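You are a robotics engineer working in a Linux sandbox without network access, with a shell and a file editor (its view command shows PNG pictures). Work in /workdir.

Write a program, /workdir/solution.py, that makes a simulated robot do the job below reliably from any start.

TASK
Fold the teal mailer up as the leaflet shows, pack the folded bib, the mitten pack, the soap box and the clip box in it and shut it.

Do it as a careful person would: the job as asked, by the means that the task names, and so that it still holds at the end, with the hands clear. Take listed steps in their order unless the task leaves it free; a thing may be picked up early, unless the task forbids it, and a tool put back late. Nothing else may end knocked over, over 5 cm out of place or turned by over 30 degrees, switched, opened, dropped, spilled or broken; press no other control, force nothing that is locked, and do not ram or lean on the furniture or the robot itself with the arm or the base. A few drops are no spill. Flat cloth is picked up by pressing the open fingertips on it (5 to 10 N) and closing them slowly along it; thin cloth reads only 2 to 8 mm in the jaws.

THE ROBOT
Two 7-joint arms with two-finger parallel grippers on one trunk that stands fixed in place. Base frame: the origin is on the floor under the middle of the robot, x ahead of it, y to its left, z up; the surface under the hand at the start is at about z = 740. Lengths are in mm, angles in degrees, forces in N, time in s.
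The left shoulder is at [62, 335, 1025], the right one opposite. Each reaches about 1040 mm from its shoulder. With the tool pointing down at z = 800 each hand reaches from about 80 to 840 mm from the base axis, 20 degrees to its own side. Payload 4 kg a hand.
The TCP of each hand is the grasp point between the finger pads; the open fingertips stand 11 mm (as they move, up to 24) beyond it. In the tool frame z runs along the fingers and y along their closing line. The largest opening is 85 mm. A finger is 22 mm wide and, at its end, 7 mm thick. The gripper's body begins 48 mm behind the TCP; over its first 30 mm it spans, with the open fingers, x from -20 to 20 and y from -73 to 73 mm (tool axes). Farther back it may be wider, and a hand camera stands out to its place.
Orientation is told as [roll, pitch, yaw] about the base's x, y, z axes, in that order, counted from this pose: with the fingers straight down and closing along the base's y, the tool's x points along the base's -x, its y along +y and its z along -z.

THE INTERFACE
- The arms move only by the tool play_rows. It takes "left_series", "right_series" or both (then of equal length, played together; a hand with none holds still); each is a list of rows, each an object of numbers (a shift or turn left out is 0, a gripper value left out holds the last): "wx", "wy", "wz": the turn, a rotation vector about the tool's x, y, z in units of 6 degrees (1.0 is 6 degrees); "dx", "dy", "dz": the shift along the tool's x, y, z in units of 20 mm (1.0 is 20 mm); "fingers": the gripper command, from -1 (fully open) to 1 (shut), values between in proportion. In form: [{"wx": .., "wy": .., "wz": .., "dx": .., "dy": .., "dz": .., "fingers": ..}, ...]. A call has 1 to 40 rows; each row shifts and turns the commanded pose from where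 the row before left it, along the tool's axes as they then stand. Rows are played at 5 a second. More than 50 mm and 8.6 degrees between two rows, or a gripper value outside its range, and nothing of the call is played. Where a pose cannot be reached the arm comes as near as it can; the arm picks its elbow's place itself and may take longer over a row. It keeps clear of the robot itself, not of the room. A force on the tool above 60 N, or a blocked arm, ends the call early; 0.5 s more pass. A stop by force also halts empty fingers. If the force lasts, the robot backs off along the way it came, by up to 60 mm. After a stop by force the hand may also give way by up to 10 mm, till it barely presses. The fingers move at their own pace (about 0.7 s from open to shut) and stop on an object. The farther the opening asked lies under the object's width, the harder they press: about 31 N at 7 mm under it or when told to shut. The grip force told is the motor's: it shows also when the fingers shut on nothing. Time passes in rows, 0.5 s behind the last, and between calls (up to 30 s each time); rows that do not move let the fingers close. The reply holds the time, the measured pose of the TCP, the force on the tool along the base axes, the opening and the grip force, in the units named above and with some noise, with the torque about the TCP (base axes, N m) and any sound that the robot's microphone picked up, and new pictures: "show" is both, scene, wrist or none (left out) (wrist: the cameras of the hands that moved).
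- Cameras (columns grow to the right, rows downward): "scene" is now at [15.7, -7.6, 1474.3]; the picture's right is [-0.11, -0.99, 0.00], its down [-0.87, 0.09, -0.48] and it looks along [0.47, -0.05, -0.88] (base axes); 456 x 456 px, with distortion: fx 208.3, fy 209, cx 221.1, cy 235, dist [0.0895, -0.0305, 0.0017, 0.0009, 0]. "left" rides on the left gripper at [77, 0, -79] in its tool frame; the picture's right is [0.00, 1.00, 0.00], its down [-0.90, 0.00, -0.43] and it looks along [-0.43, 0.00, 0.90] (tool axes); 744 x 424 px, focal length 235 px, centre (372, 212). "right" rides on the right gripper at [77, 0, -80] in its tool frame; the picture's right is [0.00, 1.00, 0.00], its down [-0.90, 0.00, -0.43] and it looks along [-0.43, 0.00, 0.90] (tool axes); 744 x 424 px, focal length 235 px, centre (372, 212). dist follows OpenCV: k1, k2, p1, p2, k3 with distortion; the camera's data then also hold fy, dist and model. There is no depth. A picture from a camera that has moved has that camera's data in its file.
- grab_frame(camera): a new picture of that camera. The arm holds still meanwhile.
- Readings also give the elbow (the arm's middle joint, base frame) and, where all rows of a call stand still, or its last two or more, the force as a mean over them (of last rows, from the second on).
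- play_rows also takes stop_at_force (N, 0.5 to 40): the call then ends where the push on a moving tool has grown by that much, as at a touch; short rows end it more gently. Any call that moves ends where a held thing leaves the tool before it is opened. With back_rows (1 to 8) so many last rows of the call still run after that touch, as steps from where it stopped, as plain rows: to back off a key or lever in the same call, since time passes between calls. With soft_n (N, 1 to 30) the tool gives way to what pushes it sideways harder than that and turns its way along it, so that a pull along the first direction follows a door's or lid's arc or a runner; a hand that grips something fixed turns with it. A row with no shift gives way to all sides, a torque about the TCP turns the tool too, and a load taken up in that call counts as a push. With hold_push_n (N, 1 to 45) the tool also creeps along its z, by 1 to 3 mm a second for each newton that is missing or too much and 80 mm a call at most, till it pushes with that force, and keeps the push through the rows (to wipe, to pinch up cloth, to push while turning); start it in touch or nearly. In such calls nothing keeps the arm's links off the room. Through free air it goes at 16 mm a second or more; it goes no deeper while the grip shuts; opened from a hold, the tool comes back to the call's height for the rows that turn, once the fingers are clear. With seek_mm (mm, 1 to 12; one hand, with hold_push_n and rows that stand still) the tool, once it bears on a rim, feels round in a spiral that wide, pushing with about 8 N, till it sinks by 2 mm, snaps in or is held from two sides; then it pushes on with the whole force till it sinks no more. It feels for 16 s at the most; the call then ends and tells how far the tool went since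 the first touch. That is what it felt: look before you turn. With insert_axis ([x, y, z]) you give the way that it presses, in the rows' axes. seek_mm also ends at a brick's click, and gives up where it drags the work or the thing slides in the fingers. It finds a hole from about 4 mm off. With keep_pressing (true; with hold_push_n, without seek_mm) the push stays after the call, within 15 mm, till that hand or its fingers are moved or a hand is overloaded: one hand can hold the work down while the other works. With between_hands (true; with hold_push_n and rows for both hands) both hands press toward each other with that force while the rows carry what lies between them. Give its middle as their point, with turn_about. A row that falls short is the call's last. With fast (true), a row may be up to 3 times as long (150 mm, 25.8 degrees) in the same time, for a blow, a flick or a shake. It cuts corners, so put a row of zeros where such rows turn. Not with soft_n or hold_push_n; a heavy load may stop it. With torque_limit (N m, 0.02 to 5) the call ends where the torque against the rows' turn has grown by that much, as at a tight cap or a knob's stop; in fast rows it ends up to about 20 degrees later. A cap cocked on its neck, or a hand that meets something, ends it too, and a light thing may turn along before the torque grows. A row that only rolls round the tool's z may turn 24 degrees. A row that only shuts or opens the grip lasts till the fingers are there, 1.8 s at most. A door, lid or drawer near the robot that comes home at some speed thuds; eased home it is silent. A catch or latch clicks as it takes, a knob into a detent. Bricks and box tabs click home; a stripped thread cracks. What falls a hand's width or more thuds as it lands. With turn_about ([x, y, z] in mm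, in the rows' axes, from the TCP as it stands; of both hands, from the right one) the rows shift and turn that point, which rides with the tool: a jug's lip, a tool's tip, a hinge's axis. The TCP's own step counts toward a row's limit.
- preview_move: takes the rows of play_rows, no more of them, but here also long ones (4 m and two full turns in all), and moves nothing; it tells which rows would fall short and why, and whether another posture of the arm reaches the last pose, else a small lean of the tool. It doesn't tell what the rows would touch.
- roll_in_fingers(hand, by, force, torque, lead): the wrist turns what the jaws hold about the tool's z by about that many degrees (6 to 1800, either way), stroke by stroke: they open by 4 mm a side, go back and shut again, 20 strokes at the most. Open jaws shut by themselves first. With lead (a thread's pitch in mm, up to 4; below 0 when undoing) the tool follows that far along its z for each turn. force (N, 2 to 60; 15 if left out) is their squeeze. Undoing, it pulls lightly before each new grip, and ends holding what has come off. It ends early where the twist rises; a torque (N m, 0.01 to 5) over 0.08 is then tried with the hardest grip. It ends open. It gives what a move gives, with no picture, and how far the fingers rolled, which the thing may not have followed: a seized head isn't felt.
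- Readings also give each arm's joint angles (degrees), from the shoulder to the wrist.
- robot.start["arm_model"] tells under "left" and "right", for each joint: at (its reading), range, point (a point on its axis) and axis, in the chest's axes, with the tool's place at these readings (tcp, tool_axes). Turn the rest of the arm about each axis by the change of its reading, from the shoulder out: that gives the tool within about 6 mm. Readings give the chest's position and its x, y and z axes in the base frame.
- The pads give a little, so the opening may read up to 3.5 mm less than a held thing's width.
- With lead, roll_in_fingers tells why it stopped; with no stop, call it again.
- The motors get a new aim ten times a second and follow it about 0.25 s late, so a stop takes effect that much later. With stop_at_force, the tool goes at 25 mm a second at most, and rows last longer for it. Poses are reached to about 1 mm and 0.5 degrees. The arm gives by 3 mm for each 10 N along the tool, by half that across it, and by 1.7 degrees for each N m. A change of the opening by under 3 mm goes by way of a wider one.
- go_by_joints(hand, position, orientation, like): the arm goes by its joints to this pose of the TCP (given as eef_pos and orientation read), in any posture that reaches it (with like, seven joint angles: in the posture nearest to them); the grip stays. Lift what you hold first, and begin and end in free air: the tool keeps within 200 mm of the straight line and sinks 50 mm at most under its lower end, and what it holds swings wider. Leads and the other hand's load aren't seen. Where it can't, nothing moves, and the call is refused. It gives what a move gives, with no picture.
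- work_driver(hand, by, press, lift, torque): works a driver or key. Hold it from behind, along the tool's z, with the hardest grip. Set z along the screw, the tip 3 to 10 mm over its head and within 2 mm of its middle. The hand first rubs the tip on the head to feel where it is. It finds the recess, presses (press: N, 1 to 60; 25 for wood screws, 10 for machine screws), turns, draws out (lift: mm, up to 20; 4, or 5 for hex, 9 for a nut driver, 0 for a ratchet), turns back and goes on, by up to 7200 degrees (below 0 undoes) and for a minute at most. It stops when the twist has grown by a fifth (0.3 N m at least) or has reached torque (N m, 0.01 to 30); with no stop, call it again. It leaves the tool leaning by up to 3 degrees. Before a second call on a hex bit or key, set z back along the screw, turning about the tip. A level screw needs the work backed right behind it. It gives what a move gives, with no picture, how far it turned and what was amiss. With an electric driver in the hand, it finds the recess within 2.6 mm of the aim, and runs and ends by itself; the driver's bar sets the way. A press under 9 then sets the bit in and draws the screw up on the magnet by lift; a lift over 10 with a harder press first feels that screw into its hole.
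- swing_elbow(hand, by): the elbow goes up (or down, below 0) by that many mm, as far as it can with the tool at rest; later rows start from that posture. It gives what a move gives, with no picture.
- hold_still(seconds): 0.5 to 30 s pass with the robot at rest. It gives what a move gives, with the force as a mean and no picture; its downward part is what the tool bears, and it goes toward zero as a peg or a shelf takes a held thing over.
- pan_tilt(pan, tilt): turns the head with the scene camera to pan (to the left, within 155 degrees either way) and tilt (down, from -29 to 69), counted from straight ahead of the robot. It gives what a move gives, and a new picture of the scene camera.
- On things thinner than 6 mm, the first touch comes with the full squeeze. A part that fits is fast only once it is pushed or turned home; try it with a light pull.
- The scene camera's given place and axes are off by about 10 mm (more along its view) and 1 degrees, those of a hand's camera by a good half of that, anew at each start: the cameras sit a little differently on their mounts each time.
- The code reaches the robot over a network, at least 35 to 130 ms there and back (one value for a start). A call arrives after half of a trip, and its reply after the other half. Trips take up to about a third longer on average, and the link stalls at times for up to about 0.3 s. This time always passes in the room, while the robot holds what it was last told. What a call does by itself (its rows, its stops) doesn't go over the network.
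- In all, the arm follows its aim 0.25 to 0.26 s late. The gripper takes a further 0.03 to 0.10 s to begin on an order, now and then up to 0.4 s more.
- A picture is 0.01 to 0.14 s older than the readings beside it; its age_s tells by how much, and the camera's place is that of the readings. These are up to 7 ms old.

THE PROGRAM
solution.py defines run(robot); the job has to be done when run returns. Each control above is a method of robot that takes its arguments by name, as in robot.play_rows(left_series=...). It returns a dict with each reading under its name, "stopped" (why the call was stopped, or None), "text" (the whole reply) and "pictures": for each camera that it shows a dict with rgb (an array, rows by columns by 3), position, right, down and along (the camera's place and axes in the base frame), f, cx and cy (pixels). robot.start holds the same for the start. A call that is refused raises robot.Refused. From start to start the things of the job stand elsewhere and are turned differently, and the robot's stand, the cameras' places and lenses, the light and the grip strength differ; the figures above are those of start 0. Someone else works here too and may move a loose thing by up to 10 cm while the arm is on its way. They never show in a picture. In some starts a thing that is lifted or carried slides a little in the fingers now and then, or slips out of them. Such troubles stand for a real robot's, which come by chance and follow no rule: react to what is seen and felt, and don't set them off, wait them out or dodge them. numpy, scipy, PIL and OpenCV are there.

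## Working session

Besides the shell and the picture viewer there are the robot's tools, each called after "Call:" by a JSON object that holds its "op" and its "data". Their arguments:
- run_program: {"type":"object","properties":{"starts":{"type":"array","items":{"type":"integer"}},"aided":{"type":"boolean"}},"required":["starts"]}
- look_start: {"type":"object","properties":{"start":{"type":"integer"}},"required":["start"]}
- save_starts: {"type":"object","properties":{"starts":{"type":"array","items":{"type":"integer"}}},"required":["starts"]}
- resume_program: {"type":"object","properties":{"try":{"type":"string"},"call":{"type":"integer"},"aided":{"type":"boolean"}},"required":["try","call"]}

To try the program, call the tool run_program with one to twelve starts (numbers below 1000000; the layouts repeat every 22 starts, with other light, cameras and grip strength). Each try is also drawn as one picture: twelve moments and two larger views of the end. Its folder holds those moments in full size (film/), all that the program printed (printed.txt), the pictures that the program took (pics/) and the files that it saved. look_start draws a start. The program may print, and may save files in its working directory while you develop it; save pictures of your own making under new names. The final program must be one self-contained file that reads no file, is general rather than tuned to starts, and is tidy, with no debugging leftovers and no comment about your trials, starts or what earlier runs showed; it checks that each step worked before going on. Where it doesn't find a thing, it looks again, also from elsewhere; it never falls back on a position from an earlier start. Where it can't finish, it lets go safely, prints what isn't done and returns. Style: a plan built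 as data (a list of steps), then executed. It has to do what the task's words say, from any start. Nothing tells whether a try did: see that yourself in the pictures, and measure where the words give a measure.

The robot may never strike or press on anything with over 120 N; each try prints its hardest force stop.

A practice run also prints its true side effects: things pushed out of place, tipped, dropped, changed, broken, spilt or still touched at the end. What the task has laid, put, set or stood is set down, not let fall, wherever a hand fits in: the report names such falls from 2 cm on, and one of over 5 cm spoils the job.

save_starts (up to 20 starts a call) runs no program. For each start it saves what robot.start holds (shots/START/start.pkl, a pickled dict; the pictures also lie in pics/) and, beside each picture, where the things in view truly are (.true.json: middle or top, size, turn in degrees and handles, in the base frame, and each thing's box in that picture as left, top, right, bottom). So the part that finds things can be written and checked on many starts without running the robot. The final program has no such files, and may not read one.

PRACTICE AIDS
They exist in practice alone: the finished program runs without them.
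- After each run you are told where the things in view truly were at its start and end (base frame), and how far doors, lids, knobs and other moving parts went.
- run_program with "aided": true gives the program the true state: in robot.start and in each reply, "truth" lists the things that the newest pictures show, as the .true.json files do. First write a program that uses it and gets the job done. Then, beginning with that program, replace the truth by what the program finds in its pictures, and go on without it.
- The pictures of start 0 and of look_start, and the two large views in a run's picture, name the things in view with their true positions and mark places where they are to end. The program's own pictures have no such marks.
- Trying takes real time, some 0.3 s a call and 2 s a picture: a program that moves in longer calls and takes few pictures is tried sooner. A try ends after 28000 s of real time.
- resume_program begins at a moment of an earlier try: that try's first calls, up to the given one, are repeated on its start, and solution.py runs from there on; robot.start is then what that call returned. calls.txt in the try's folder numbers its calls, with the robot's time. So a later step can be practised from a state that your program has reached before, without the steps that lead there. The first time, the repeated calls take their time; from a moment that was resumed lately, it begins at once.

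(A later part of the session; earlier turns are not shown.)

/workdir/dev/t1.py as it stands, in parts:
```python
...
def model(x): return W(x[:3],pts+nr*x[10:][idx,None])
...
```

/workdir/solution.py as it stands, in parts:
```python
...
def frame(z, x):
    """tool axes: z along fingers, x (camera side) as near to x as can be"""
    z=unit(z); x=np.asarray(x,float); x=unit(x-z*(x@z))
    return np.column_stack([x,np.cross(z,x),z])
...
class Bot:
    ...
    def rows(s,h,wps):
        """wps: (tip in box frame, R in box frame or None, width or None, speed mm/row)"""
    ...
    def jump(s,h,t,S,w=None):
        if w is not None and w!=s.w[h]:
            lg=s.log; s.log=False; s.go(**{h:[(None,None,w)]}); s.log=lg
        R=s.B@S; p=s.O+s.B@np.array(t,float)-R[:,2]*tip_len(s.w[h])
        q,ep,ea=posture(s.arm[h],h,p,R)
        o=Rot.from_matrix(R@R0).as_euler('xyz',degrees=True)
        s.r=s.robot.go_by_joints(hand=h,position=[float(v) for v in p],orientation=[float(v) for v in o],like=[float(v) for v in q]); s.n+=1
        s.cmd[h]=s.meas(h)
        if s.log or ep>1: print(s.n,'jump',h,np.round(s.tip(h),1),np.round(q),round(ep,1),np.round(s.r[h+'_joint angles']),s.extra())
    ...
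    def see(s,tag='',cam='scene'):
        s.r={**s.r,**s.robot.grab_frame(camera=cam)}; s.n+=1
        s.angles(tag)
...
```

```bash
mkdir -p /workdir/src; cd /workdir; cat > src/a_model.py <<'EOF'
"""Folds a roll-end mailer, packs four things into it and shuts it.

Lengths are in mm and angles in degrees. The table frame has u to the robot's right, v ahead of it and z up
from the table top. A place is (u, v, angle) in that frame. The mailer's own frame lies in the middle of its
base, with v toward the lid. Moves on the mailer are written for the right hand and mirrored for the left.
"""
import re
from collections import namedtuple

import cv2
import numpy as np
from scipy.ndimage import gaussian_filter, map_coordinates
from scipy.optimize import least_squares, minimize
from scipy.spatial.transform import Rotation


class Trouble(Exception):
    """A step has not come out as it should."""


# ---------------------------------------------------------------- geometry

def rotation(axis, angle):
    x, y, z = np.asarray(axis, float) / np.linalg.norm(axis)
    cross = np.array([[0, -z, y], [z, 0, -x], [-y, x, 0]])
    return np.eye(3) + sin(angle) * cross + (1 - cos(angle)) * cross @ cross


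def sin(angle):
    return np.sin(np.radians(angle))


def cos(angle):
    return np.cos(np.radians(angle))


def wrap(angle, period=360):
    return (angle + period / 2) % period - period / 2


def ramp(x, xs, ys):
    return float(np.interp(x, xs, ys))


def sweep(first, last, step):
    return np.linspace(first, last, int(np.ceil(abs(last - first) / step)) + 1)


def laid(place, points):
    """Points of a thing's own frame, in the table frame."""
    return np.asarray(points, float) @ rotation((0, 0, 1), place[2]).T + [place[0], place[1], 0]


def seen_from(place, points):
    """Points of the table frame, in a thing's own frame."""
    return (np.asarray(points, float) - [place[0], place[1], 0]) @ rotation((0, 0, 1), place[2])


def grid(us, vs, z):
    return np.stack(np.broadcast_arrays(us[None, :], vs[:, None], float(z)), -1)


# ---------------------------------------------------------------- the mailer and the goods

CARD = 2.7
Panel = namedtuple('Panel', 'parent hinge axis outline')


def blank_panels():
    """The panels of the flat blank, parents first; outlines run counter-clockwise."""
    def whole(half):
        return half + [(-u, v) for u, v in half[::-1]]

    panels = {
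        'base': (None, (0, 0), (1, 0), whole([(103.5, -60.5), (103.5, 60.5)])),
        'front': ('base', (0, -60.5), (-1, 0), whole([(100.7, -123), (100.7, -60.5)])),
        'back': ('base', (0, 60.5), (1, 0), whole([(100.7, 60.5), (100.7, 124)])),
        'lid': ('back', (0, 124), (1, 0), whole([(92.4, 124), (92.4, 241.3)])),
        'tuck': ('lid', (0, 241.3), (1, 0), whole([(87.3, 241.3), (87.3, 276), (85.6, 284.4), (80.9, 291.6),
                                                   (73.7, 296.3), (65.3, 298)])),
    }
    for side, sign in (('right', 1), ('left', -1)):
        for name, parent, outline in (
                ('front ear', 'front', [(100.7, -121), (131.5, -119), (156.1, -105.5), (156.1, -67.5),
                                        (152.5, -63.5), (100.7, -63.5)]),
                ('back ear', 'back', [(100.7, 63.5), (152.5, 63.5), (156.1, 67.5), (156.1, 106.3),
                                      (131.5, 119.7), (100.7, 122)]),
                ('outer', 'base', [(103.5, -61.7), (166.7, -61.7), (166.7, 61.7), (103.5, 61.7)]),
                ('top', side + ' outer', [(166.7, -57.3), (173.7, -57.3), (173.7, 57.3), (166.7, 57.3)]),
                ('inner', side + ' top', [(173.7, -57), (233.8, -54.3), (233.8, 54.3), (173.7, 57)]),
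                ('wing', 'lid', [(92.4, 127), (100, 127.5), (110, 132), (120, 139), (130, 149.5), (138, 161),
                                 (145.8, 177), (145.8, 215.5), (92.4, 234)])):
            panels[f'{side} {name}'] = (parent, (sign * outline[0][0], 0), (0, -sign),
                                        [(sign * u, v) for u, v in outline[::sign]])
    return {name: Panel(parent, np.r_[hinge, CARD / 2], np.r_[axis, 0], np.array(outline, float))
            for name, (parent, hinge, axis, outline) in panels.items()}


PANELS = blank_panels()


def folded(angles):
    """Turn and shift that take each panel from the flat blank to where these crease angles put it."""
    poses = {}
    for name, panel in PANELS.items():
        turn, shift = poses.get(panel.parent, (np.eye(3), np.zeros(3)))
        bend = rotation(panel.axis, angles.get(name, 0))
        poses[name] = (turn @ bend, shift + turn @ (panel.hinge - bend @ panel.hinge))
    return poses


def on_card(name, angles, point):
    """Where a point of the flat blank lies once it is folded."""
    turn, shift = folded(angles)[name]
    return turn @ np.asarray(point, float) + shift


# Colours are log(red / green) and log(blue / green) under white light.
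Good = namedtuple('Good', 'length width height colour banded')
GOODS = {
    'folded bib': Good(76, 44, 17, (0.24, -0.95), True),
    'mitten pack': Good(70, 42, 17, (0.47, 0.14), True),
    'soap box': Good(64, 40, 18, (0.0, 0.0), False),
    'clip box': Good(66, 36, 17, (-0.29, 0.24), False),
}
BAND_COLOUR = (0.33, -0.52)


EOF
cat > src/b_hands.py <<'EOF'
# ---------------------------------------------------------------- the arms

HANDS = ('left', 'right')
TOOL_AT_REST = np.diag([-1.0, 1.0, -1.0])
TABLE_AXES = rotation((0, 0, 1), -90)
MIRROR = np.diag([-1.0, 1.0, 1.0])

# A waypoint: the middle between the fingertips, the tool's axes, the opening, and mm to a row. None keeps a value.
To = namedtuple('To', 'tip turn width pace', defaults=(None, None, None, 30))
WAIT = To()


def other(hand):
    return HANDS[hand == 'left']


def finger_reach(width):
    """How far the fingertips stand beyond the TCP at this opening."""
    return np.sqrt(57.5 ** 2 - (37 - (85.4 - width) / 2) ** 2) - 33


def lean(toward, tilt, camera):
    """Tool axes: fingers down with the camera toward one bearing, then the hand leant toward another."""
    x = np.array([cos(camera), sin(camera), 0])
    upright = np.column_stack([x, np.cross([0, 0, -1], x), [0, 0, -1]])
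    return rotation((-sin(toward), cos(toward), 0), tilt) @ upright


def upright(camera):
    return lean(0, 0, camera)


class Arm:
    """Kinematics of one arm, used to pick its postures."""
    EASY = np.array([10, 45, -30, 80, 20, 70, 0.0])

    def __init__(self, model, chest):
        self.at, self.range = np.array(model['at']), np.array(model['range'])
        self.points, self.axes = np.array(model['point']) + chest, np.array(model['axis'])
        self.tcp = np.array(model['tcp']) + chest
        self.turn = Rotation.from_matrix(np.array(model['tool_axes']).T).as_matrix()

    def _miss(self, joints, position, turn):
        """The tool's error at these joint angles, and its Jacobian."""
        bend, shift, points, axes = np.eye(3), np.zeros(3), [], []
        for point, axis, angle in zip(self.points, self.axes, joints - self.at):
            points.append(bend @ point + shift)
            axes.append(bend @ axis)
            step = rotation(axis, angle)
            bend, shift = bend @ step, shift + bend @ (point - step @ point)
        tcp = bend @ self.tcp + shift
        error = np.r_[(position - tcp) / 300, Rotation.from_matrix(turn @ (bend @ self.turn).T).as_rotvec()]
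        return error, np.vstack([np.cross(axes, tcp - np.array(points)).T / 300, np.array(axes).T])

    def posture(self, position, turn):
        """Joint angles for a pose, and how awkward they are (over 100: the pose is out of reach)."""
        found = []
        for roll in (0, -120, 120):
            joints = np.r_[self.EASY[:6], roll]
            for _ in range(60):
                error, jacobian = self._miss(joints, position, turn)
                if abs(error).max() < 1e-4:
                    break
                step = jacobian.T @ np.linalg.solve(jacobian @ jacobian.T + 1e-3 * np.eye(6), error)
                step *= min(1, 0.3 / max(abs(step).max(), 1e-9))
                joints = np.clip(joints + np.degrees(step), *self.range.T)
            cost = 1e4 * np.linalg.norm(error) + max(0, abs(joints[6]) - 160) + 0.05 * abs(joints[2] + 30)
            found.append((joints, cost))
        return min(found, key=lambda pair: pair[1])


class Body:
    """The robot, told and read in the table frame."""

    def __init__(self, robot):
        self.robot, self.reading = robot, robot.start
        self.origin = np.array([0, 0, 740.0])
        chest = np.array(self.reading['chest position'])
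        self.arms = {hand: Arm(self.reading['arm_model'][hand], chest) for hand in HANDS}
        self.aim = {hand: self.measured(hand) for hand in HANDS}
        self.opening = {hand: 85.0 for hand in HANDS}
        self.sounds = ''

    def call(self, control, **arguments):
        try:
            self.reading = getattr(self.robot, control)(**arguments)
        except self.robot.Refused as refusal:
            raise Trouble(f'{control} was refused: {refusal}') from None
        self.sounds += ' '.join(re.findall(r'heard: (.*)', self.reading['text']))
        return self.reading

    def measured(self, hand):
        """The TCP's position and the tool's axes in the base frame."""
        turn = Rotation.from_euler('xyz', self.reading[hand + '_orientation'], degrees=True).as_matrix()
        return np.array(self.reading[hand + '_eef_pos'], float), turn @ TOOL_AT_REST

    def width(self, hand):
        return max(0.0, self.reading[hand + '_width'])

    def force(self, hand):
        return np.array(self.reading[hand + '_wrist_force']) @ TABLE_AXES

    def pose(self, hand):
        """The fingertips' middle and the tool's axes."""
        position, turn = self.measured(hand)
        tip = position + turn[:, 2] * finger_reach(self.width(hand))
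        return (tip - self.origin) @ TABLE_AXES, TABLE_AXES.T @ turn

    def _tcp(self, tip, turn, width):
        turn = TABLE_AXES @ turn
        return self.origin + TABLE_AXES @ tip - turn[:, 2] * finger_reach(width), turn

    def _stations(self, hand, way):
        """One TCP pose and opening for each row along the waypoints."""
        position, turn = self.aim[hand]
        width = self.opening[hand]
        tip = (position + turn[:, 2] * finger_reach(width) - self.origin) @ TABLE_AXES
        turn, stations = TABLE_AXES.T @ turn, []
        for to in way:
            shift = np.zeros(3) if to.tip is None else np.asarray(to.tip, float) - tip
            swing = np.zeros(3) if to.turn is None else Rotation.from_matrix(turn.T @ to.turn).as_rotvec()
            spread = 0 if to.width is None else to.width - width
            count = int(np.ceil(max(1, np.linalg.norm(shift) / to.pace - 1e-6,
                                    np.degrees(np.linalg.norm(swing)) / 8, abs(spread) / 25)))
            for _ in range(count):
                tip, width = tip + shift / count, width + spread / count
                turn = turn @ Rotation.from_rotvec(swing / count).as_matrix()
                stations.append((*self._tcp(tip, turn, width), width))
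        return stations

    def _rows(self, hand, stations):
        (position, turn), width, rows = self.aim[hand], self.opening[hand], []
        for next_position, next_turn, next_width in stations:
            shift = (next_position - position) @ turn / 20
            swing = Rotation.from_matrix(turn.T @ next_turn).as_rotvec(degrees=True) / 6
            rows.append(dict(zip(('dx', 'dy', 'dz', 'wx', 'wy', 'wz'), map(float, np.r_[shift, swing]))))
            if abs(next_width - width) > 1e-6:
                rows[-1]['fingers'] = float(np.clip(1 - 2 * next_width / 85, -1, 1))
            position, turn, width = next_position, next_turn, next_width
        return rows

    def go(self, hand, way, **options):
        """Moves a hand along waypoints. Tells whether a stop_at_force ended the move."""
        stations = self._stations(hand, way)
        while stations:
            batch = stations[:40]
            reply = self.call('play_rows', **{hand + '_series': self._rows(hand, batch)}, **options)
            stop = re.search(r'stopped in row (\d+)', reply['text']) if reply['stopped'] else None
            done = min(int(stop.group(1)), len(batch)) if stop else len(batch)
            self.aim[hand], self.opening[hand] = batch[done - 1][:2], batch[done - 1][2]
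            stations = stations[done:]
            if reply['stopped'] or 'hold_push_n' in options:
                self.aim[hand] = self.measured(hand)
            if reply['stopped'] and 'as much as was asked' in reply['text']:
                return True
            if reply['stopped'] and 'left the tool' not in reply['text']:
                raise Trouble(f'the {hand} hand was stopped: {reply["stopped"]}')
            if 'out of reach' in reply['text']:
                miss = np.linalg.norm(self.measured(hand)[0] - self.aim[hand][0])
                self.aim[hand] = self.measured(hand)
                if miss > 8:
                    raise Trouble(f'the {hand} hand cannot reach where it should go')
        return False

    def posture(self, hand, tip, turn, width):
        return self.arms[hand].posture(*self._tcp(np.asarray(tip, float), turn, width))

    def jump(self, hand, tip, turn):
        """Goes through free air by the joints, into the posture that suits the pose."""
        joints, _ = self.posture(hand, tip, turn, self.opening[hand])
        position, turn = self._tcp(np.asarray(tip, float), turn, self.opening[hand])
        orientation = Rotation.from_matrix(turn @ TOOL_AT_REST).as_euler('xyz', degrees=True)
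        self.call('go_by_joints', hand=hand, position=position.tolist(), orientation=orientation.tolist(),
                  like=joints.tolist())
        self.aim[hand] = self.measured(hand)
        if self.reading['stopped']:
            raise Trouble(f'the {hand} hand was stopped: {self.reading["stopped"]}')

    def dwell(self, seconds):
        for _ in range(int(np.ceil(seconds / 30))):
            self.call('hold_still', seconds=seconds / np.ceil(seconds / 30))


class Tool:
    """One hand at work in the frame of a thing, mirrored or not."""

    def __init__(self, body, hand, place=(0, 0, 0), mirrored=False):
        self.body, self.hand, self.place = body, hand, np.array(place, float)
        self.flip = MIRROR if mirrored else np.eye(3)
        self.axes = rotation((0, 0, 1), place[2]) @ self.flip
        self.unflip = np.diag([1.0, -1.0 if mirrored else 1.0, 1.0])

    def put(self, to):
        """A waypoint in the table frame."""
        return to._replace(tip=None if to.tip is None else laid(self.place, self.flip @ np.asarray(to.tip, float)),
                           turn=None if to.turn is None else self.axes @ to.turn @ self.unflip)

    @property
    def tip(self):
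        return self.flip @ seen_from(self.place, self.body.pose(self.hand)[0])

    @property
    def width(self):
        return self.body.width(self.hand)

    @property
    def force(self):
        return self.body.force(self.hand) @ self.axes

    def go(self, *way, **options):
        return self.body.go(self.hand, [self.put(to) for to in way], **options)

    def rise(self, height):
        if self.tip[2] < height - 2:
            self.go(To([*self.tip[:2], height]))

    def fly(self, to, height):
        """Rises to a safe height and crosses to above a waypoint, taking on its axes and opening."""
        self.rise(height)
        if to.width is not None and abs(to.width - self.body.opening[self.hand]) > 1:
            self.go(To(width=to.width))
        above = self.put(to._replace(tip=[*to.tip[:2], max(height, to.tip[2])]))
        self.body.jump(self.hand, above.tip, above.turn)

    def touch(self, tip, force):
        """Creeps toward a point till the push has grown by this force; tells whether it has."""
        return self.go(To(tip, pace=2), stop_at_force=force)

    def press(self, force, *way, keep=False):
        """Presses straight down with this force, while it moves along the waypoints."""
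        down = self.body.pose(self.hand)[1].T @ [0, 0, -1.0]
        self.go(*(way or [WAIT] * 6), hold_push_n=force, insert_axis=down.tolist(), keep_pressing=keep)

    def grip(self):
        self.go(To(width=0), WAIT, WAIT, WAIT)
        return self.width


EOF
cat > src/c_vision.py <<'EOF'
# ---------------------------------------------------------------- seeing

def gripper_parts(width):
    """Corner points of convex pieces that cover a hand, from its fingertips' middle along the tool's axes."""
    gap, reach = width / 2, finger_reach(width)
    ring = [(cos(a), sin(a)) for a in range(0, 360, 45)]
    parts = [[(r * c, r * s, -reach - back) for back, r in ((48, 46), (150, 54), (340, 58)) for c, s in ring],
             [(x, y, -reach - back) for x in (-58, 102) for y in (-26, 26) for back in (68, 150)]]
    for side in (1, -1):
        for half, profile in ((12, [(gap, 0), (gap + 8, 0), (gap + 9, -38), (gap, -38)]),
                              (15, [(gap + 7, -8), (gap + 33, -48), (gap + 33, -58), (gap, -52)]),
                              (21, [(gap, -40), (gap + 33, -48), (73, -95), (37, -reach - 88), (5, -reach - 78)])):
            parts.append([(x, side * y, z) for x in (-half, half) for y, z in profile])
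    return [np.array(part, float) for part in parts]


class View:
    """A picture from a hand's camera. A lens holds that camera's errors: shift, turn and focal length."""

    def __init__(self, body, hand, lenses):
        picture = body.call('grab_frame', camera=hand)['pictures'][hand]
        self.hand, self.lenses = hand, lenses
        self.position = (np.array(picture['position']) - body.origin) @ TABLE_AXES
        axes = np.column_stack([picture[key] for key in ('right', 'down', 'along')])
        self.axes = Rotation.from_matrix(TABLE_AXES.T @ axes).as_matrix()
        self.focal, self.centre = picture['f'], np.array([picture['cx'], picture['cy']]) - 0.5
        rgb = np.asarray(picture['rgb'], np.float32)
        self.hidden = self._hands_in_view(body, rgb.shape[:2])
        self.rgb = rgb / self._table_colour(rgb)
        red, green, blue = np.moveaxis(gaussian_filter(self.rgb, (0.6, 0.6, 0)), -1, 0)
        self.teal = (green + blue) / 2 - red
        self.is_teal = (self.teal > 0.17 * (green + blue) + 0.015) & (abs(green - blue) < 0.3 * green)

    def _table_colour(self, rgb):
        pixels = rgb[::4, ::4][~self.hidden[::4, ::4]]
        pale = pixels[np.ptp(pixels, axis=1) < 0.3 * pixels.max(1)]
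        return np.median(pale[pale.sum(1) >= np.percentile(pale.sum(1), 60)], axis=0)

    def _hands_in_view(self, body, shape):
        mask = np.zeros(shape, np.uint8)
        for hand in HANDS:
            tip, turn = body.pose(hand)
            for part in gripper_parts(body.width(hand))[2 if hand == self.hand else 0:]:
                points = tip + part @ turn.T
                if ((points - self.position) @ self.axes[:, 2]).max() > 20:
                    pixels = np.clip(self.project(points), -3e4, 3e4).astype(np.int32)
                    cv2.fillConvexPoly(mask, cv2.convexHull(pixels), 1)
        return cv2.dilate(mask, np.ones((15, 15), np.uint8)) > 0

    def camera(self, lens=None):
        lens = self.lenses[self.hand] if lens is None else lens
        return (self.position + self.axes @ lens[:3],
                self.axes @ Rotation.from_rotvec(lens[3:6], degrees=True).as_matrix(),
                self.focal * (1 + lens[6] / 100))

    def project(self, points, lens=None):
        position, axes, focal = self.camera(lens)
        local = (points - position) @ axes
        return self.centre + focal * local[..., :2] / np.maximum(local[..., 2:], 4)

    def rays(self, pixels):
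        position, axes, focal = self.camera()
        return position, np.c_[(pixels - self.centre) / focal, np.ones(len(pixels))] @ axes.T

    def sample(self, image, pixels, outside=0.0, order=1):
        return map_coordinates(image, [pixels[..., 1], pixels[..., 0]], output=np.float32, order=order, cval=outside)

    def shows(self, pixels):
        return self.sample(self.hidden, pixels, outside=1, order=0) == 0

    def from_above(self, points):
        """The colours at a grid of points, and where they are seen."""
        pixels = self.project(points).astype(np.float32)
        return cv2.remap(self.rgb.astype(np.float32), pixels, None, cv2.INTER_LINEAR), self.shows(pixels)


class Card:
    """The mailer as the cameras see it: slabs with teal faces and folds, and brown cut edges."""

    def __init__(self):
        self.planes, self.brown, rims = {}, {}, []
        for index, (name, panel) in enumerate(PANELS.items()):
            creases = [p for p in PANELS.values() if p.parent == name] + [panel] * bool(panel.parent)
            planes, brown = [(0, 0, 1, CARD), (0, 0, -1, 0)], [False, False]
            for start, end in zip(panel.outline, np.roll(panel.outline, -1, axis=0)):
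                length = np.linalg.norm(end - start)
                along = (end - start) / length
                planes.append((along[1], -along[0], 0, along[1] * start[0] - along[0] * start[1]))
                brown.append(not any(abs((np.array([start, end]) - p.hinge[:2]) @ p.axis[1::-1]).max() < 0.1
                                     for p in creases))
                count = int(np.ceil(length / 4))
                rims += [(index, *(start + along * length * (k + 0.5) / count), z, *along, 0)
                         for k in range(count) for z in (0, CARD)]
            self.planes[name], self.brown[name] = np.array(planes, float), np.array(brown)
        rims = np.array(rims)
        self.panel, self.points, self.tangents = rims[:, 0].astype(int), rims[:, 1:4], rims[:, 4:]

    def rim(self, place, angles, chosen, ahead=0):
        """Chosen points on the panels' rims, in the table frame."""
        turns, shifts = map(np.array, zip(*folded(angles).values()))
        panel, flat = self.panel[chosen], self.points[chosen] + ahead * self.tangents[chosen]
        return laid(place, np.einsum('nij,nj->ni', turns[panel], flat) + shifts[panel])

    def hit(self, place, angles, start, rays):
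        """How deep each ray first meets the card, and whether it is teal there."""
        start, rays = seen_from(place, start), rays @ rotation((0, 0, 1), place[2])
        depth, teal = np.full(len(rays), np.inf), np.zeros(len(rays), bool)
        for name, (turn, shift) in folded(angles).items():
            normals = self.planes[name][:, :3] @ turn.T
            rate = rays @ normals.T + 1e-12
            cross = (self.planes[name][:, 3] - normals @ (start - shift)) / rate
            entries = np.where(rate < 0, cross, -np.inf)
            entry = entries.max(1)
            nearer = (entry < np.where(rate > 0, cross, np.inf).min(1)) & (entry > 0) & (entry < depth)
            depth[nearer], teal[nearer] = entry[nearer], ~self.brown[name][entries[nearer].argmax(1)]
        return depth, teal

    def borders(self, view, place, angles, names=PANELS):
        """The rim points at which the view should show teal ending: their indices, pixels and outward normals."""
        chosen = np.flatnonzero(np.isin(self.panel, [list(PANELS).index(name) for name in names]))
        points = self.rim(place, angles, chosen)
        pixels = view.project(points)
        along = view.project(self.rim(place, angles, chosen, ahead=1)) - pixels
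        scale = np.linalg.norm(along, axis=1)
        position, axes, focal = view.camera()
        depth = (points - position) @ axes[:, 2]
        keep = view.shows(pixels) & (depth > 30) & (scale * depth / focal > 0.3)
        chosen, pixels, depth = chosen[keep], pixels[keep], depth[keep]
        normals = along[keep, ::-1] * [1, -1] / scale[keep, None]
        (near_a, teal_a), (near_b, teal_b) = (self.hit(place, angles, *view.rays(pixels + side * normals))
                                              for side in (-0.5, 0.5))
        keep = (teal_a != teal_b) & (abs(np.minimum(near_a, near_b) - depth) < 6)
        return chosen[keep], pixels[keep], (normals * np.where(teal_a, 1, -1)[:, None])[keep]

    @staticmethod
    def _drop(view, pixels, normals, offsets):
        """How much the teal falls off outward, at these offsets along the normals."""
        line = pixels[:, None] + normals[:, None] * offsets[None, :, None]
        inner, outer = line - normals[:, None], line + normals[:, None]
        return (view.sample(view.teal, inner) - view.sample(view.teal, outer)) * view.shows(inner) * view.shows(outer)

    def _match(self, view, place, angles, reach):
        chosen, pixels, normals = self.borders(view, place, angles)
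        offsets = np.arange(-reach - 1, reach + 1.01, 0.25)
        drop = self._drop(view, pixels, normals, offsets)
        best = (drop * (1 - 0.5 * (offsets / (reach + 1)) ** 2)).argmax(1)
        peak = drop[np.arange(len(best)), best]
        weights = np.clip(drop - 0.6 * peak[:, None], 1e-9, None) * (abs(offsets - offsets[best, None]) < 2)
        offset = weights @ offsets / weights.sum(1)
        good = (peak > 0.035) & (abs(offset) < reach)
        return chosen[good], (pixels + normals * offset[:, None])[good], normals[good]

    def support(self, views, place, angles, names=PANELS):
        """For each border point that the views should show, from 0 to 1 how clearly they do."""
        drops = [self._drop(view, *self.borders(view, place, angles, names)[1:], np.array([-0.7, 0, 0.7])).max(1)
                 for view in views]
        return np.clip(np.concatenate(drops) / 0.07, 0, 1)

    def scan(self, views, place, angles, name, span):
        """The angle of one crease, within a span about its guess, that suits the views best."""
        names = [name]
        for child, panel in PANELS.items():
            if panel.parent in names:
                names.append(child)
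        trials = angles.get(name, 0) + sweep(-span, span, 1.5 if len(names) == 1 else 0.7)
        scores = [(self.support(views, place, {**angles, name: a}, names) - 0.3).sum() for a in trials]
        return float(trials[np.argmax(gaussian_filter(scores, 0.7))])

    def fit(self, views, place, angles, free=(), lenses=None, reaches=(6, 3, 2)):
        """Refines the place and the free crease angles; with lenses, the cameras' errors as well."""
        hands = sorted({view.hand for view in views}) if lenses else []
        start = np.r_[place, [angles.get(name, 0) for name in free], np.zeros(7 * len(hands))]
        spread = np.r_[30, 30, 10, [3] * len(free), [4, 4, 5, 0.6, 0.6, 0.6, 0.5] * len(hands)]

        def unpack(x):
            return (x[:3], {**angles, **dict(zip(free, x[3:]))},
                    dict(zip(hands, x[3 + len(free):].reshape(-1, 7))))

        def misses(x):
            place, angles, lens = unpack(x)
            return np.concatenate([
                ((view.project(self.rim(place, angles, chosen), lens.get(view.hand)) - found) * normals).sum(1)
                for view, (chosen, found, normals) in zip(views, matches)] + [0.3 * (x - start) / spread])

        x = np.concatenate([start[:3 + len(free)]] + [lenses[hand] for hand in hands])
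        for reach in reaches:
            matches = [self._match(view, *unpack(x)[:2], reach) for view in views]
            x = least_squares(misses, x, loss='cauchy', f_scale=reach / 4, x_scale=spread, max_nfev=12).x
            if lenses:
                lenses.update(unpack(x)[2])
        return unpack(x)[:2]

    def search(self, views, guess, angles, shift, swing):
        """The rough place, within a shift and a swing of the guess, at which the card covers the teal in view."""
        floor = grid(np.arange(-290, 291, 20.0), np.arange(-190, 391, 20.0), 0).reshape(-1, 3)
        probes = []
        for view in views:
            start = view.camera()[0]
            rays = laid(guess, floor) - start
            depth, _ = self.hit(guess, angles, start, rays)
            covered = np.isfinite(depth)
            near = cv2.dilate(covered.reshape(30, 30).astype(np.uint8), np.ones((5, 5), np.uint8)).ravel() > 0
            points = seen_from(guess, start + rays * np.where(covered, depth, 1)[:, None])
            vote = gaussian_filter(np.where(view.hidden, 0, 2.0 * view.is_teal - 1), 2)
            probes.append((view, vote, points[near], np.where(covered, 1.0, -1.0)[near]))
        best = np.array(guess, float)
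        for step, turn in ((16, 8), (4, 2)):
            shifts = grid(sweep(-shift, shift, step), sweep(-shift, shift, step), 0).reshape(-1, 3)
            trials = []
            for angle in best[2] + sweep(-swing, swing, turn):
                scores = sum(view.sample(vote, view.project(laid((*best[:2], angle), points) + shifts[:, None]))
                             @ signs for view, vote, points, signs in probes)
                trials.append((scores.max(), *(best[:2] + shifts[scores.argmax(), :2]), angle))
            best, shift, swing = np.array(max(trials)[1:]), step, turn
        return np.r_[best[:2], wrap(best[2])]


def teal_middle(views):
    """The middle of the largest patch of teal on the table, or None."""
    points = grid(np.arange(-700, 700, 5.0), np.arange(150, 1000, 5.0), CARD)
    votes = 0
    for view in views:
        pixels = view.project(points)
        votes = votes + (2 * view.sample(view.is_teal, pixels, order=0) - 1) * view.shows(pixels)
    count, labels, stats, _ = cv2.connectedComponentsWithStats((votes > 0).astype(np.uint8))
    if count < 2 or stats[1:, cv2.CC_STAT_AREA].max() * 25 < 30000:
        return None
    return points[labels == 1 + stats[1:, cv2.CC_STAT_AREA].argmax()].mean(0)


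def table_edge(views, place):
    """The table's near edge by the mailer, as a place on it whose v points into the table, or None."""
    best = (0, None)
    for angle in np.arange(-50, 50.1, 1.0):
        depths = np.arange(-330, 0, 2.0)
        points = laid((*place[:2], angle), grid(np.arange(-330, 331, 10.0), depths, 0))
        rises, counts = 0, 0
        for view in views:
            rgb, seen = view.from_above(points)
            seen &= view.sample(view.is_teal, view.project(points), order=0) == 0
            light = np.log(rgb.mean(-1) + 0.03)
            usable = seen[4:] & seen[:-4] & (rgb[4:].min(-1) > 0.6)
            rises = rises + (np.clip(light[4:] - light[:-4], -0.1, 0.35) * usable).sum(1)
            counts = counts + seen[4:].sum(1)
        scores = gaussian_filter(rises / (counts + 20), 1.5)
        if scores.max() > best[0]:
            best = (scores.max(), np.r_[laid((*place[:2], angle), [0, depths[2 + scores.argmax()], 0])[:2], angle])
    return best[1] if best[0] > 0.06 else None


def likeness(rgb, good):
    """Two maps: how much each colour stands out as the top of this good, and how well it tells it from others."""
    logs = np.log(gaussian_filter(rgb, (0.7, 0.7, 0)) + 0.02)
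    tint = logs[..., ::2] - logs[..., 1:2]

    def near(colour):
        return np.exp(-((tint - colour) ** 2).sum(-1) / (2 * (0.08 + 0.22 * np.linalg.norm(colour)) ** 2))

    own, light = near(good.colour), logs.max(-1)
    if not any(good.colour):
        return 3 * np.maximum(light, -0.7), own
    body = np.maximum(own, near(BAND_COLOUR)) if good.banded else own
    return body * np.clip(1.3 + light, 0, 1.3), own


def good_score(maps, good, trials):
    """How well the top of a good fits maps from likeness() at trial places, given in the maps' own mm."""
    stands_out, own, seen, pitch = maps
    half = np.array([good.length, good.width]) / 2
    turns = np.stack([[cos(trials[:, 2]), sin(trials[:, 2])], [-sin(trials[:, 2]), cos(trials[:, 2])]])

    def at(image, points):
        cells = (np.einsum('pi,ijn->npj', points, turns) + trials[:, None, :2]) / pitch
        return map_coordinates(image, [cells[..., 1], cells[..., 0]], output=np.float32, order=1, mode='nearest')

    spread, gap, steps, visible = np.linspace(-0.85, 0.85, 9), 1 + 1.2 * pitch, [], 1
    for normal in np.array([(1, 0), (-1, 0), (0, 1), (0, -1)]):
        side = (normal + spread[:, None] * normal[::-1]) * half
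        steps.append(np.tanh(at(stands_out, side - gap * normal) - at(stands_out, side + gap * normal)).mean(1))
        visible = visible * at(seen, side + gap * normal).min(1)
    ends = np.array([(u, v) for u in (-0.85, -0.7, 0.7, 0.85) for v in (-0.7, 0, 0.7)]) * half
    return (np.mean(steps, axis=0) + np.min(steps, axis=0)) / 2 * at(own, ends).mean(1) * visible


def find_good(views, name, middle, reach, floor=0.0):
    """The best place of a good within reach (u, v) of a middle, and a score; over 0.2 it is there."""
    good, best = GOODS[name], (None, 0)
    pitch = 1.0 if max(reach) < 150 else 2.0
    corner = np.asarray(middle[:2], float) - reach - 50
    us, vs = (np.arange(0, 2 * side + 100, pitch) for side in reach)
    for view in views:
        rgb, seen = view.from_above(grid(corner[0] + us, corner[1] + vs, floor + good.height))
        maps = (*likeness(rgb, good), seen.astype(np.float32), pitch)
        mark = maps[1] if any(good.colour) else np.minimum(
            np.hypot(*np.gradient(gaussian_filter(maps[0], 1))) / pitch, 0.05) * maps[1]
        mark = gaussian_filter(mark * seen, 18 / pitch)
        peaks = np.argwhere((mark == cv2.dilate(mark, np.ones((15, 15)))) & seen & (mark > 0.2 * mark.max()))
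        for row, column in sorted(peaks, key=lambda cell: -mark[tuple(cell)])[:3 if any(good.colour) else 12]:
            offsets = sweep(-18, 18, 3)
            trials = np.stack(np.meshgrid(us[column] + offsets, vs[row] + offsets, np.arange(0, 180, 7.5)),
                              -1).reshape(-1, 3)
            start = trials[good_score(maps, good, trials).argmax()]
            tuned = minimize(lambda x: -good_score(maps, good, x[None])[0], start, method='Nelder-Mead',
                             options=dict(initial_simplex=start + 2 * np.eye(4, 3), xatol=0.1, maxfev=80))
            place = tuned.x + [*corner, 0]
            if -tuned.fun > best[1] and (abs(place[:2] - middle[:2]) <= reach).all():
                best = (place, -tuned.fun)
    return best


def bare_table(views, points):
    """Which points of a grid on the table top any view shows as bare table."""
    bare = False
    for view in views:
        rgb, seen = view.from_above(points)
        light = gaussian_filter(np.log(rgb.mean(-1) + 0.03), 0.7)
        bare = bare | (seen & (rgb.min(-1) > 0.65) & (np.ptp(rgb, axis=-1) < 0.12)
                       & (np.hypot(*np.gradient(light)) < 0.04))
    return bare


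EOF
cat > dev/mk.sh <<'EOF'
#!/bin/bash
# final: dev/mk.sh </dev/null ; dev: stdin is appended after dev/dbg.py
cd /workdir; cat src/*.py dev/dbg.py - > solution.py
EOF
cat > dev/dbg.py <<'EOF'
import pickle, time
np.set_printoptions(suppress=True, precision=1, linewidth=200)
class Snap:
    """what a View needs, for offline use"""
    def __init__(s, reading, origin): s.reading, s.origin = reading, origin
    def call(s, *a, **k): return s.reading
    measured, width, pose = Body.measured, Body.width, Body.pose
EOF
cat > /tmp/run.py <<'EOF'
def camera_at(u,v,z,camera,tilt):
    turn=upright(camera)@rotation((0,1,0),tilt)
    return To(np.array([u,v,z])-turn@[77,0,-90],turn,85)
def run(robot):
    b=Body(robot); out=[]
    def snap(h,tag):
        r=b.call('grab_frame',camera=h); out.append((h,tag,r))
    t0=time.time()
    for tag,spot in (('near',(230,400,400,270,0)),('far',(230,600,380,270,0))):
        for h in HANDS: Tool(b,h,mirrored=h=='left').fly(camera_at(*spot),230)
        for h in HANDS: snap(h,tag)
    pickle.dump(out,open('views.pkl','wb')); print(time.time()-t0,b.reading['time_s'])
EOF
dev/mk.sh < /tmp/run.py; python3 -c "exec(open('solution.py').read()); c=Card(); print(len(c.points), {k:int(v.sum()) for k,v in c.brown.items()})"
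```

```text
3138 {'base': 0, 'front': 1, 'back': 0, 'lid': 0, 'tuck': 11, 'right front ear': 5, 'right back ear': 5, 'right outer': 2, 'right top': 2, 'right inner': 3, 'right wing': 8, 'left front ear': 5, 'left back ear': 5, 'left outer': 2, 'left top': 2, 'left inner': 3, 'left wing': 8}
```

```bash
cd /workdir; ls; ls src dev runs | head -80
```

```text
dev
pics
runs
shots
solution.py
src
start0
dev:
dbg.py
geo.py
ikt.py
kin.py
lib.py
mk.sh
model.py
ortho.py
paths.py
seq.py
t1.py
t2.py
t3.py
vis0.py
x.npy

runs:
003_start0
004_start20
005_start20
006_start20
007_start20
008_start20
009_start20
010_start20
011_start20
012_start20
013_start20
014_start20
015_start20
016_start20
017_start20
018_start20
019_start20
020_start20
021_start20
022_start20
023_start20
024_start20
025_start20
026_start20
027_start20
028_start20
029_start20
030_start20
031_start20
032_start20
033_start20
034_start20
035_start20
036_start20
037_start20
038_start20
039_start20
040_start20
041_start20
042_start20

src:
a_model.py
b_hands.py
c_vision.py
```

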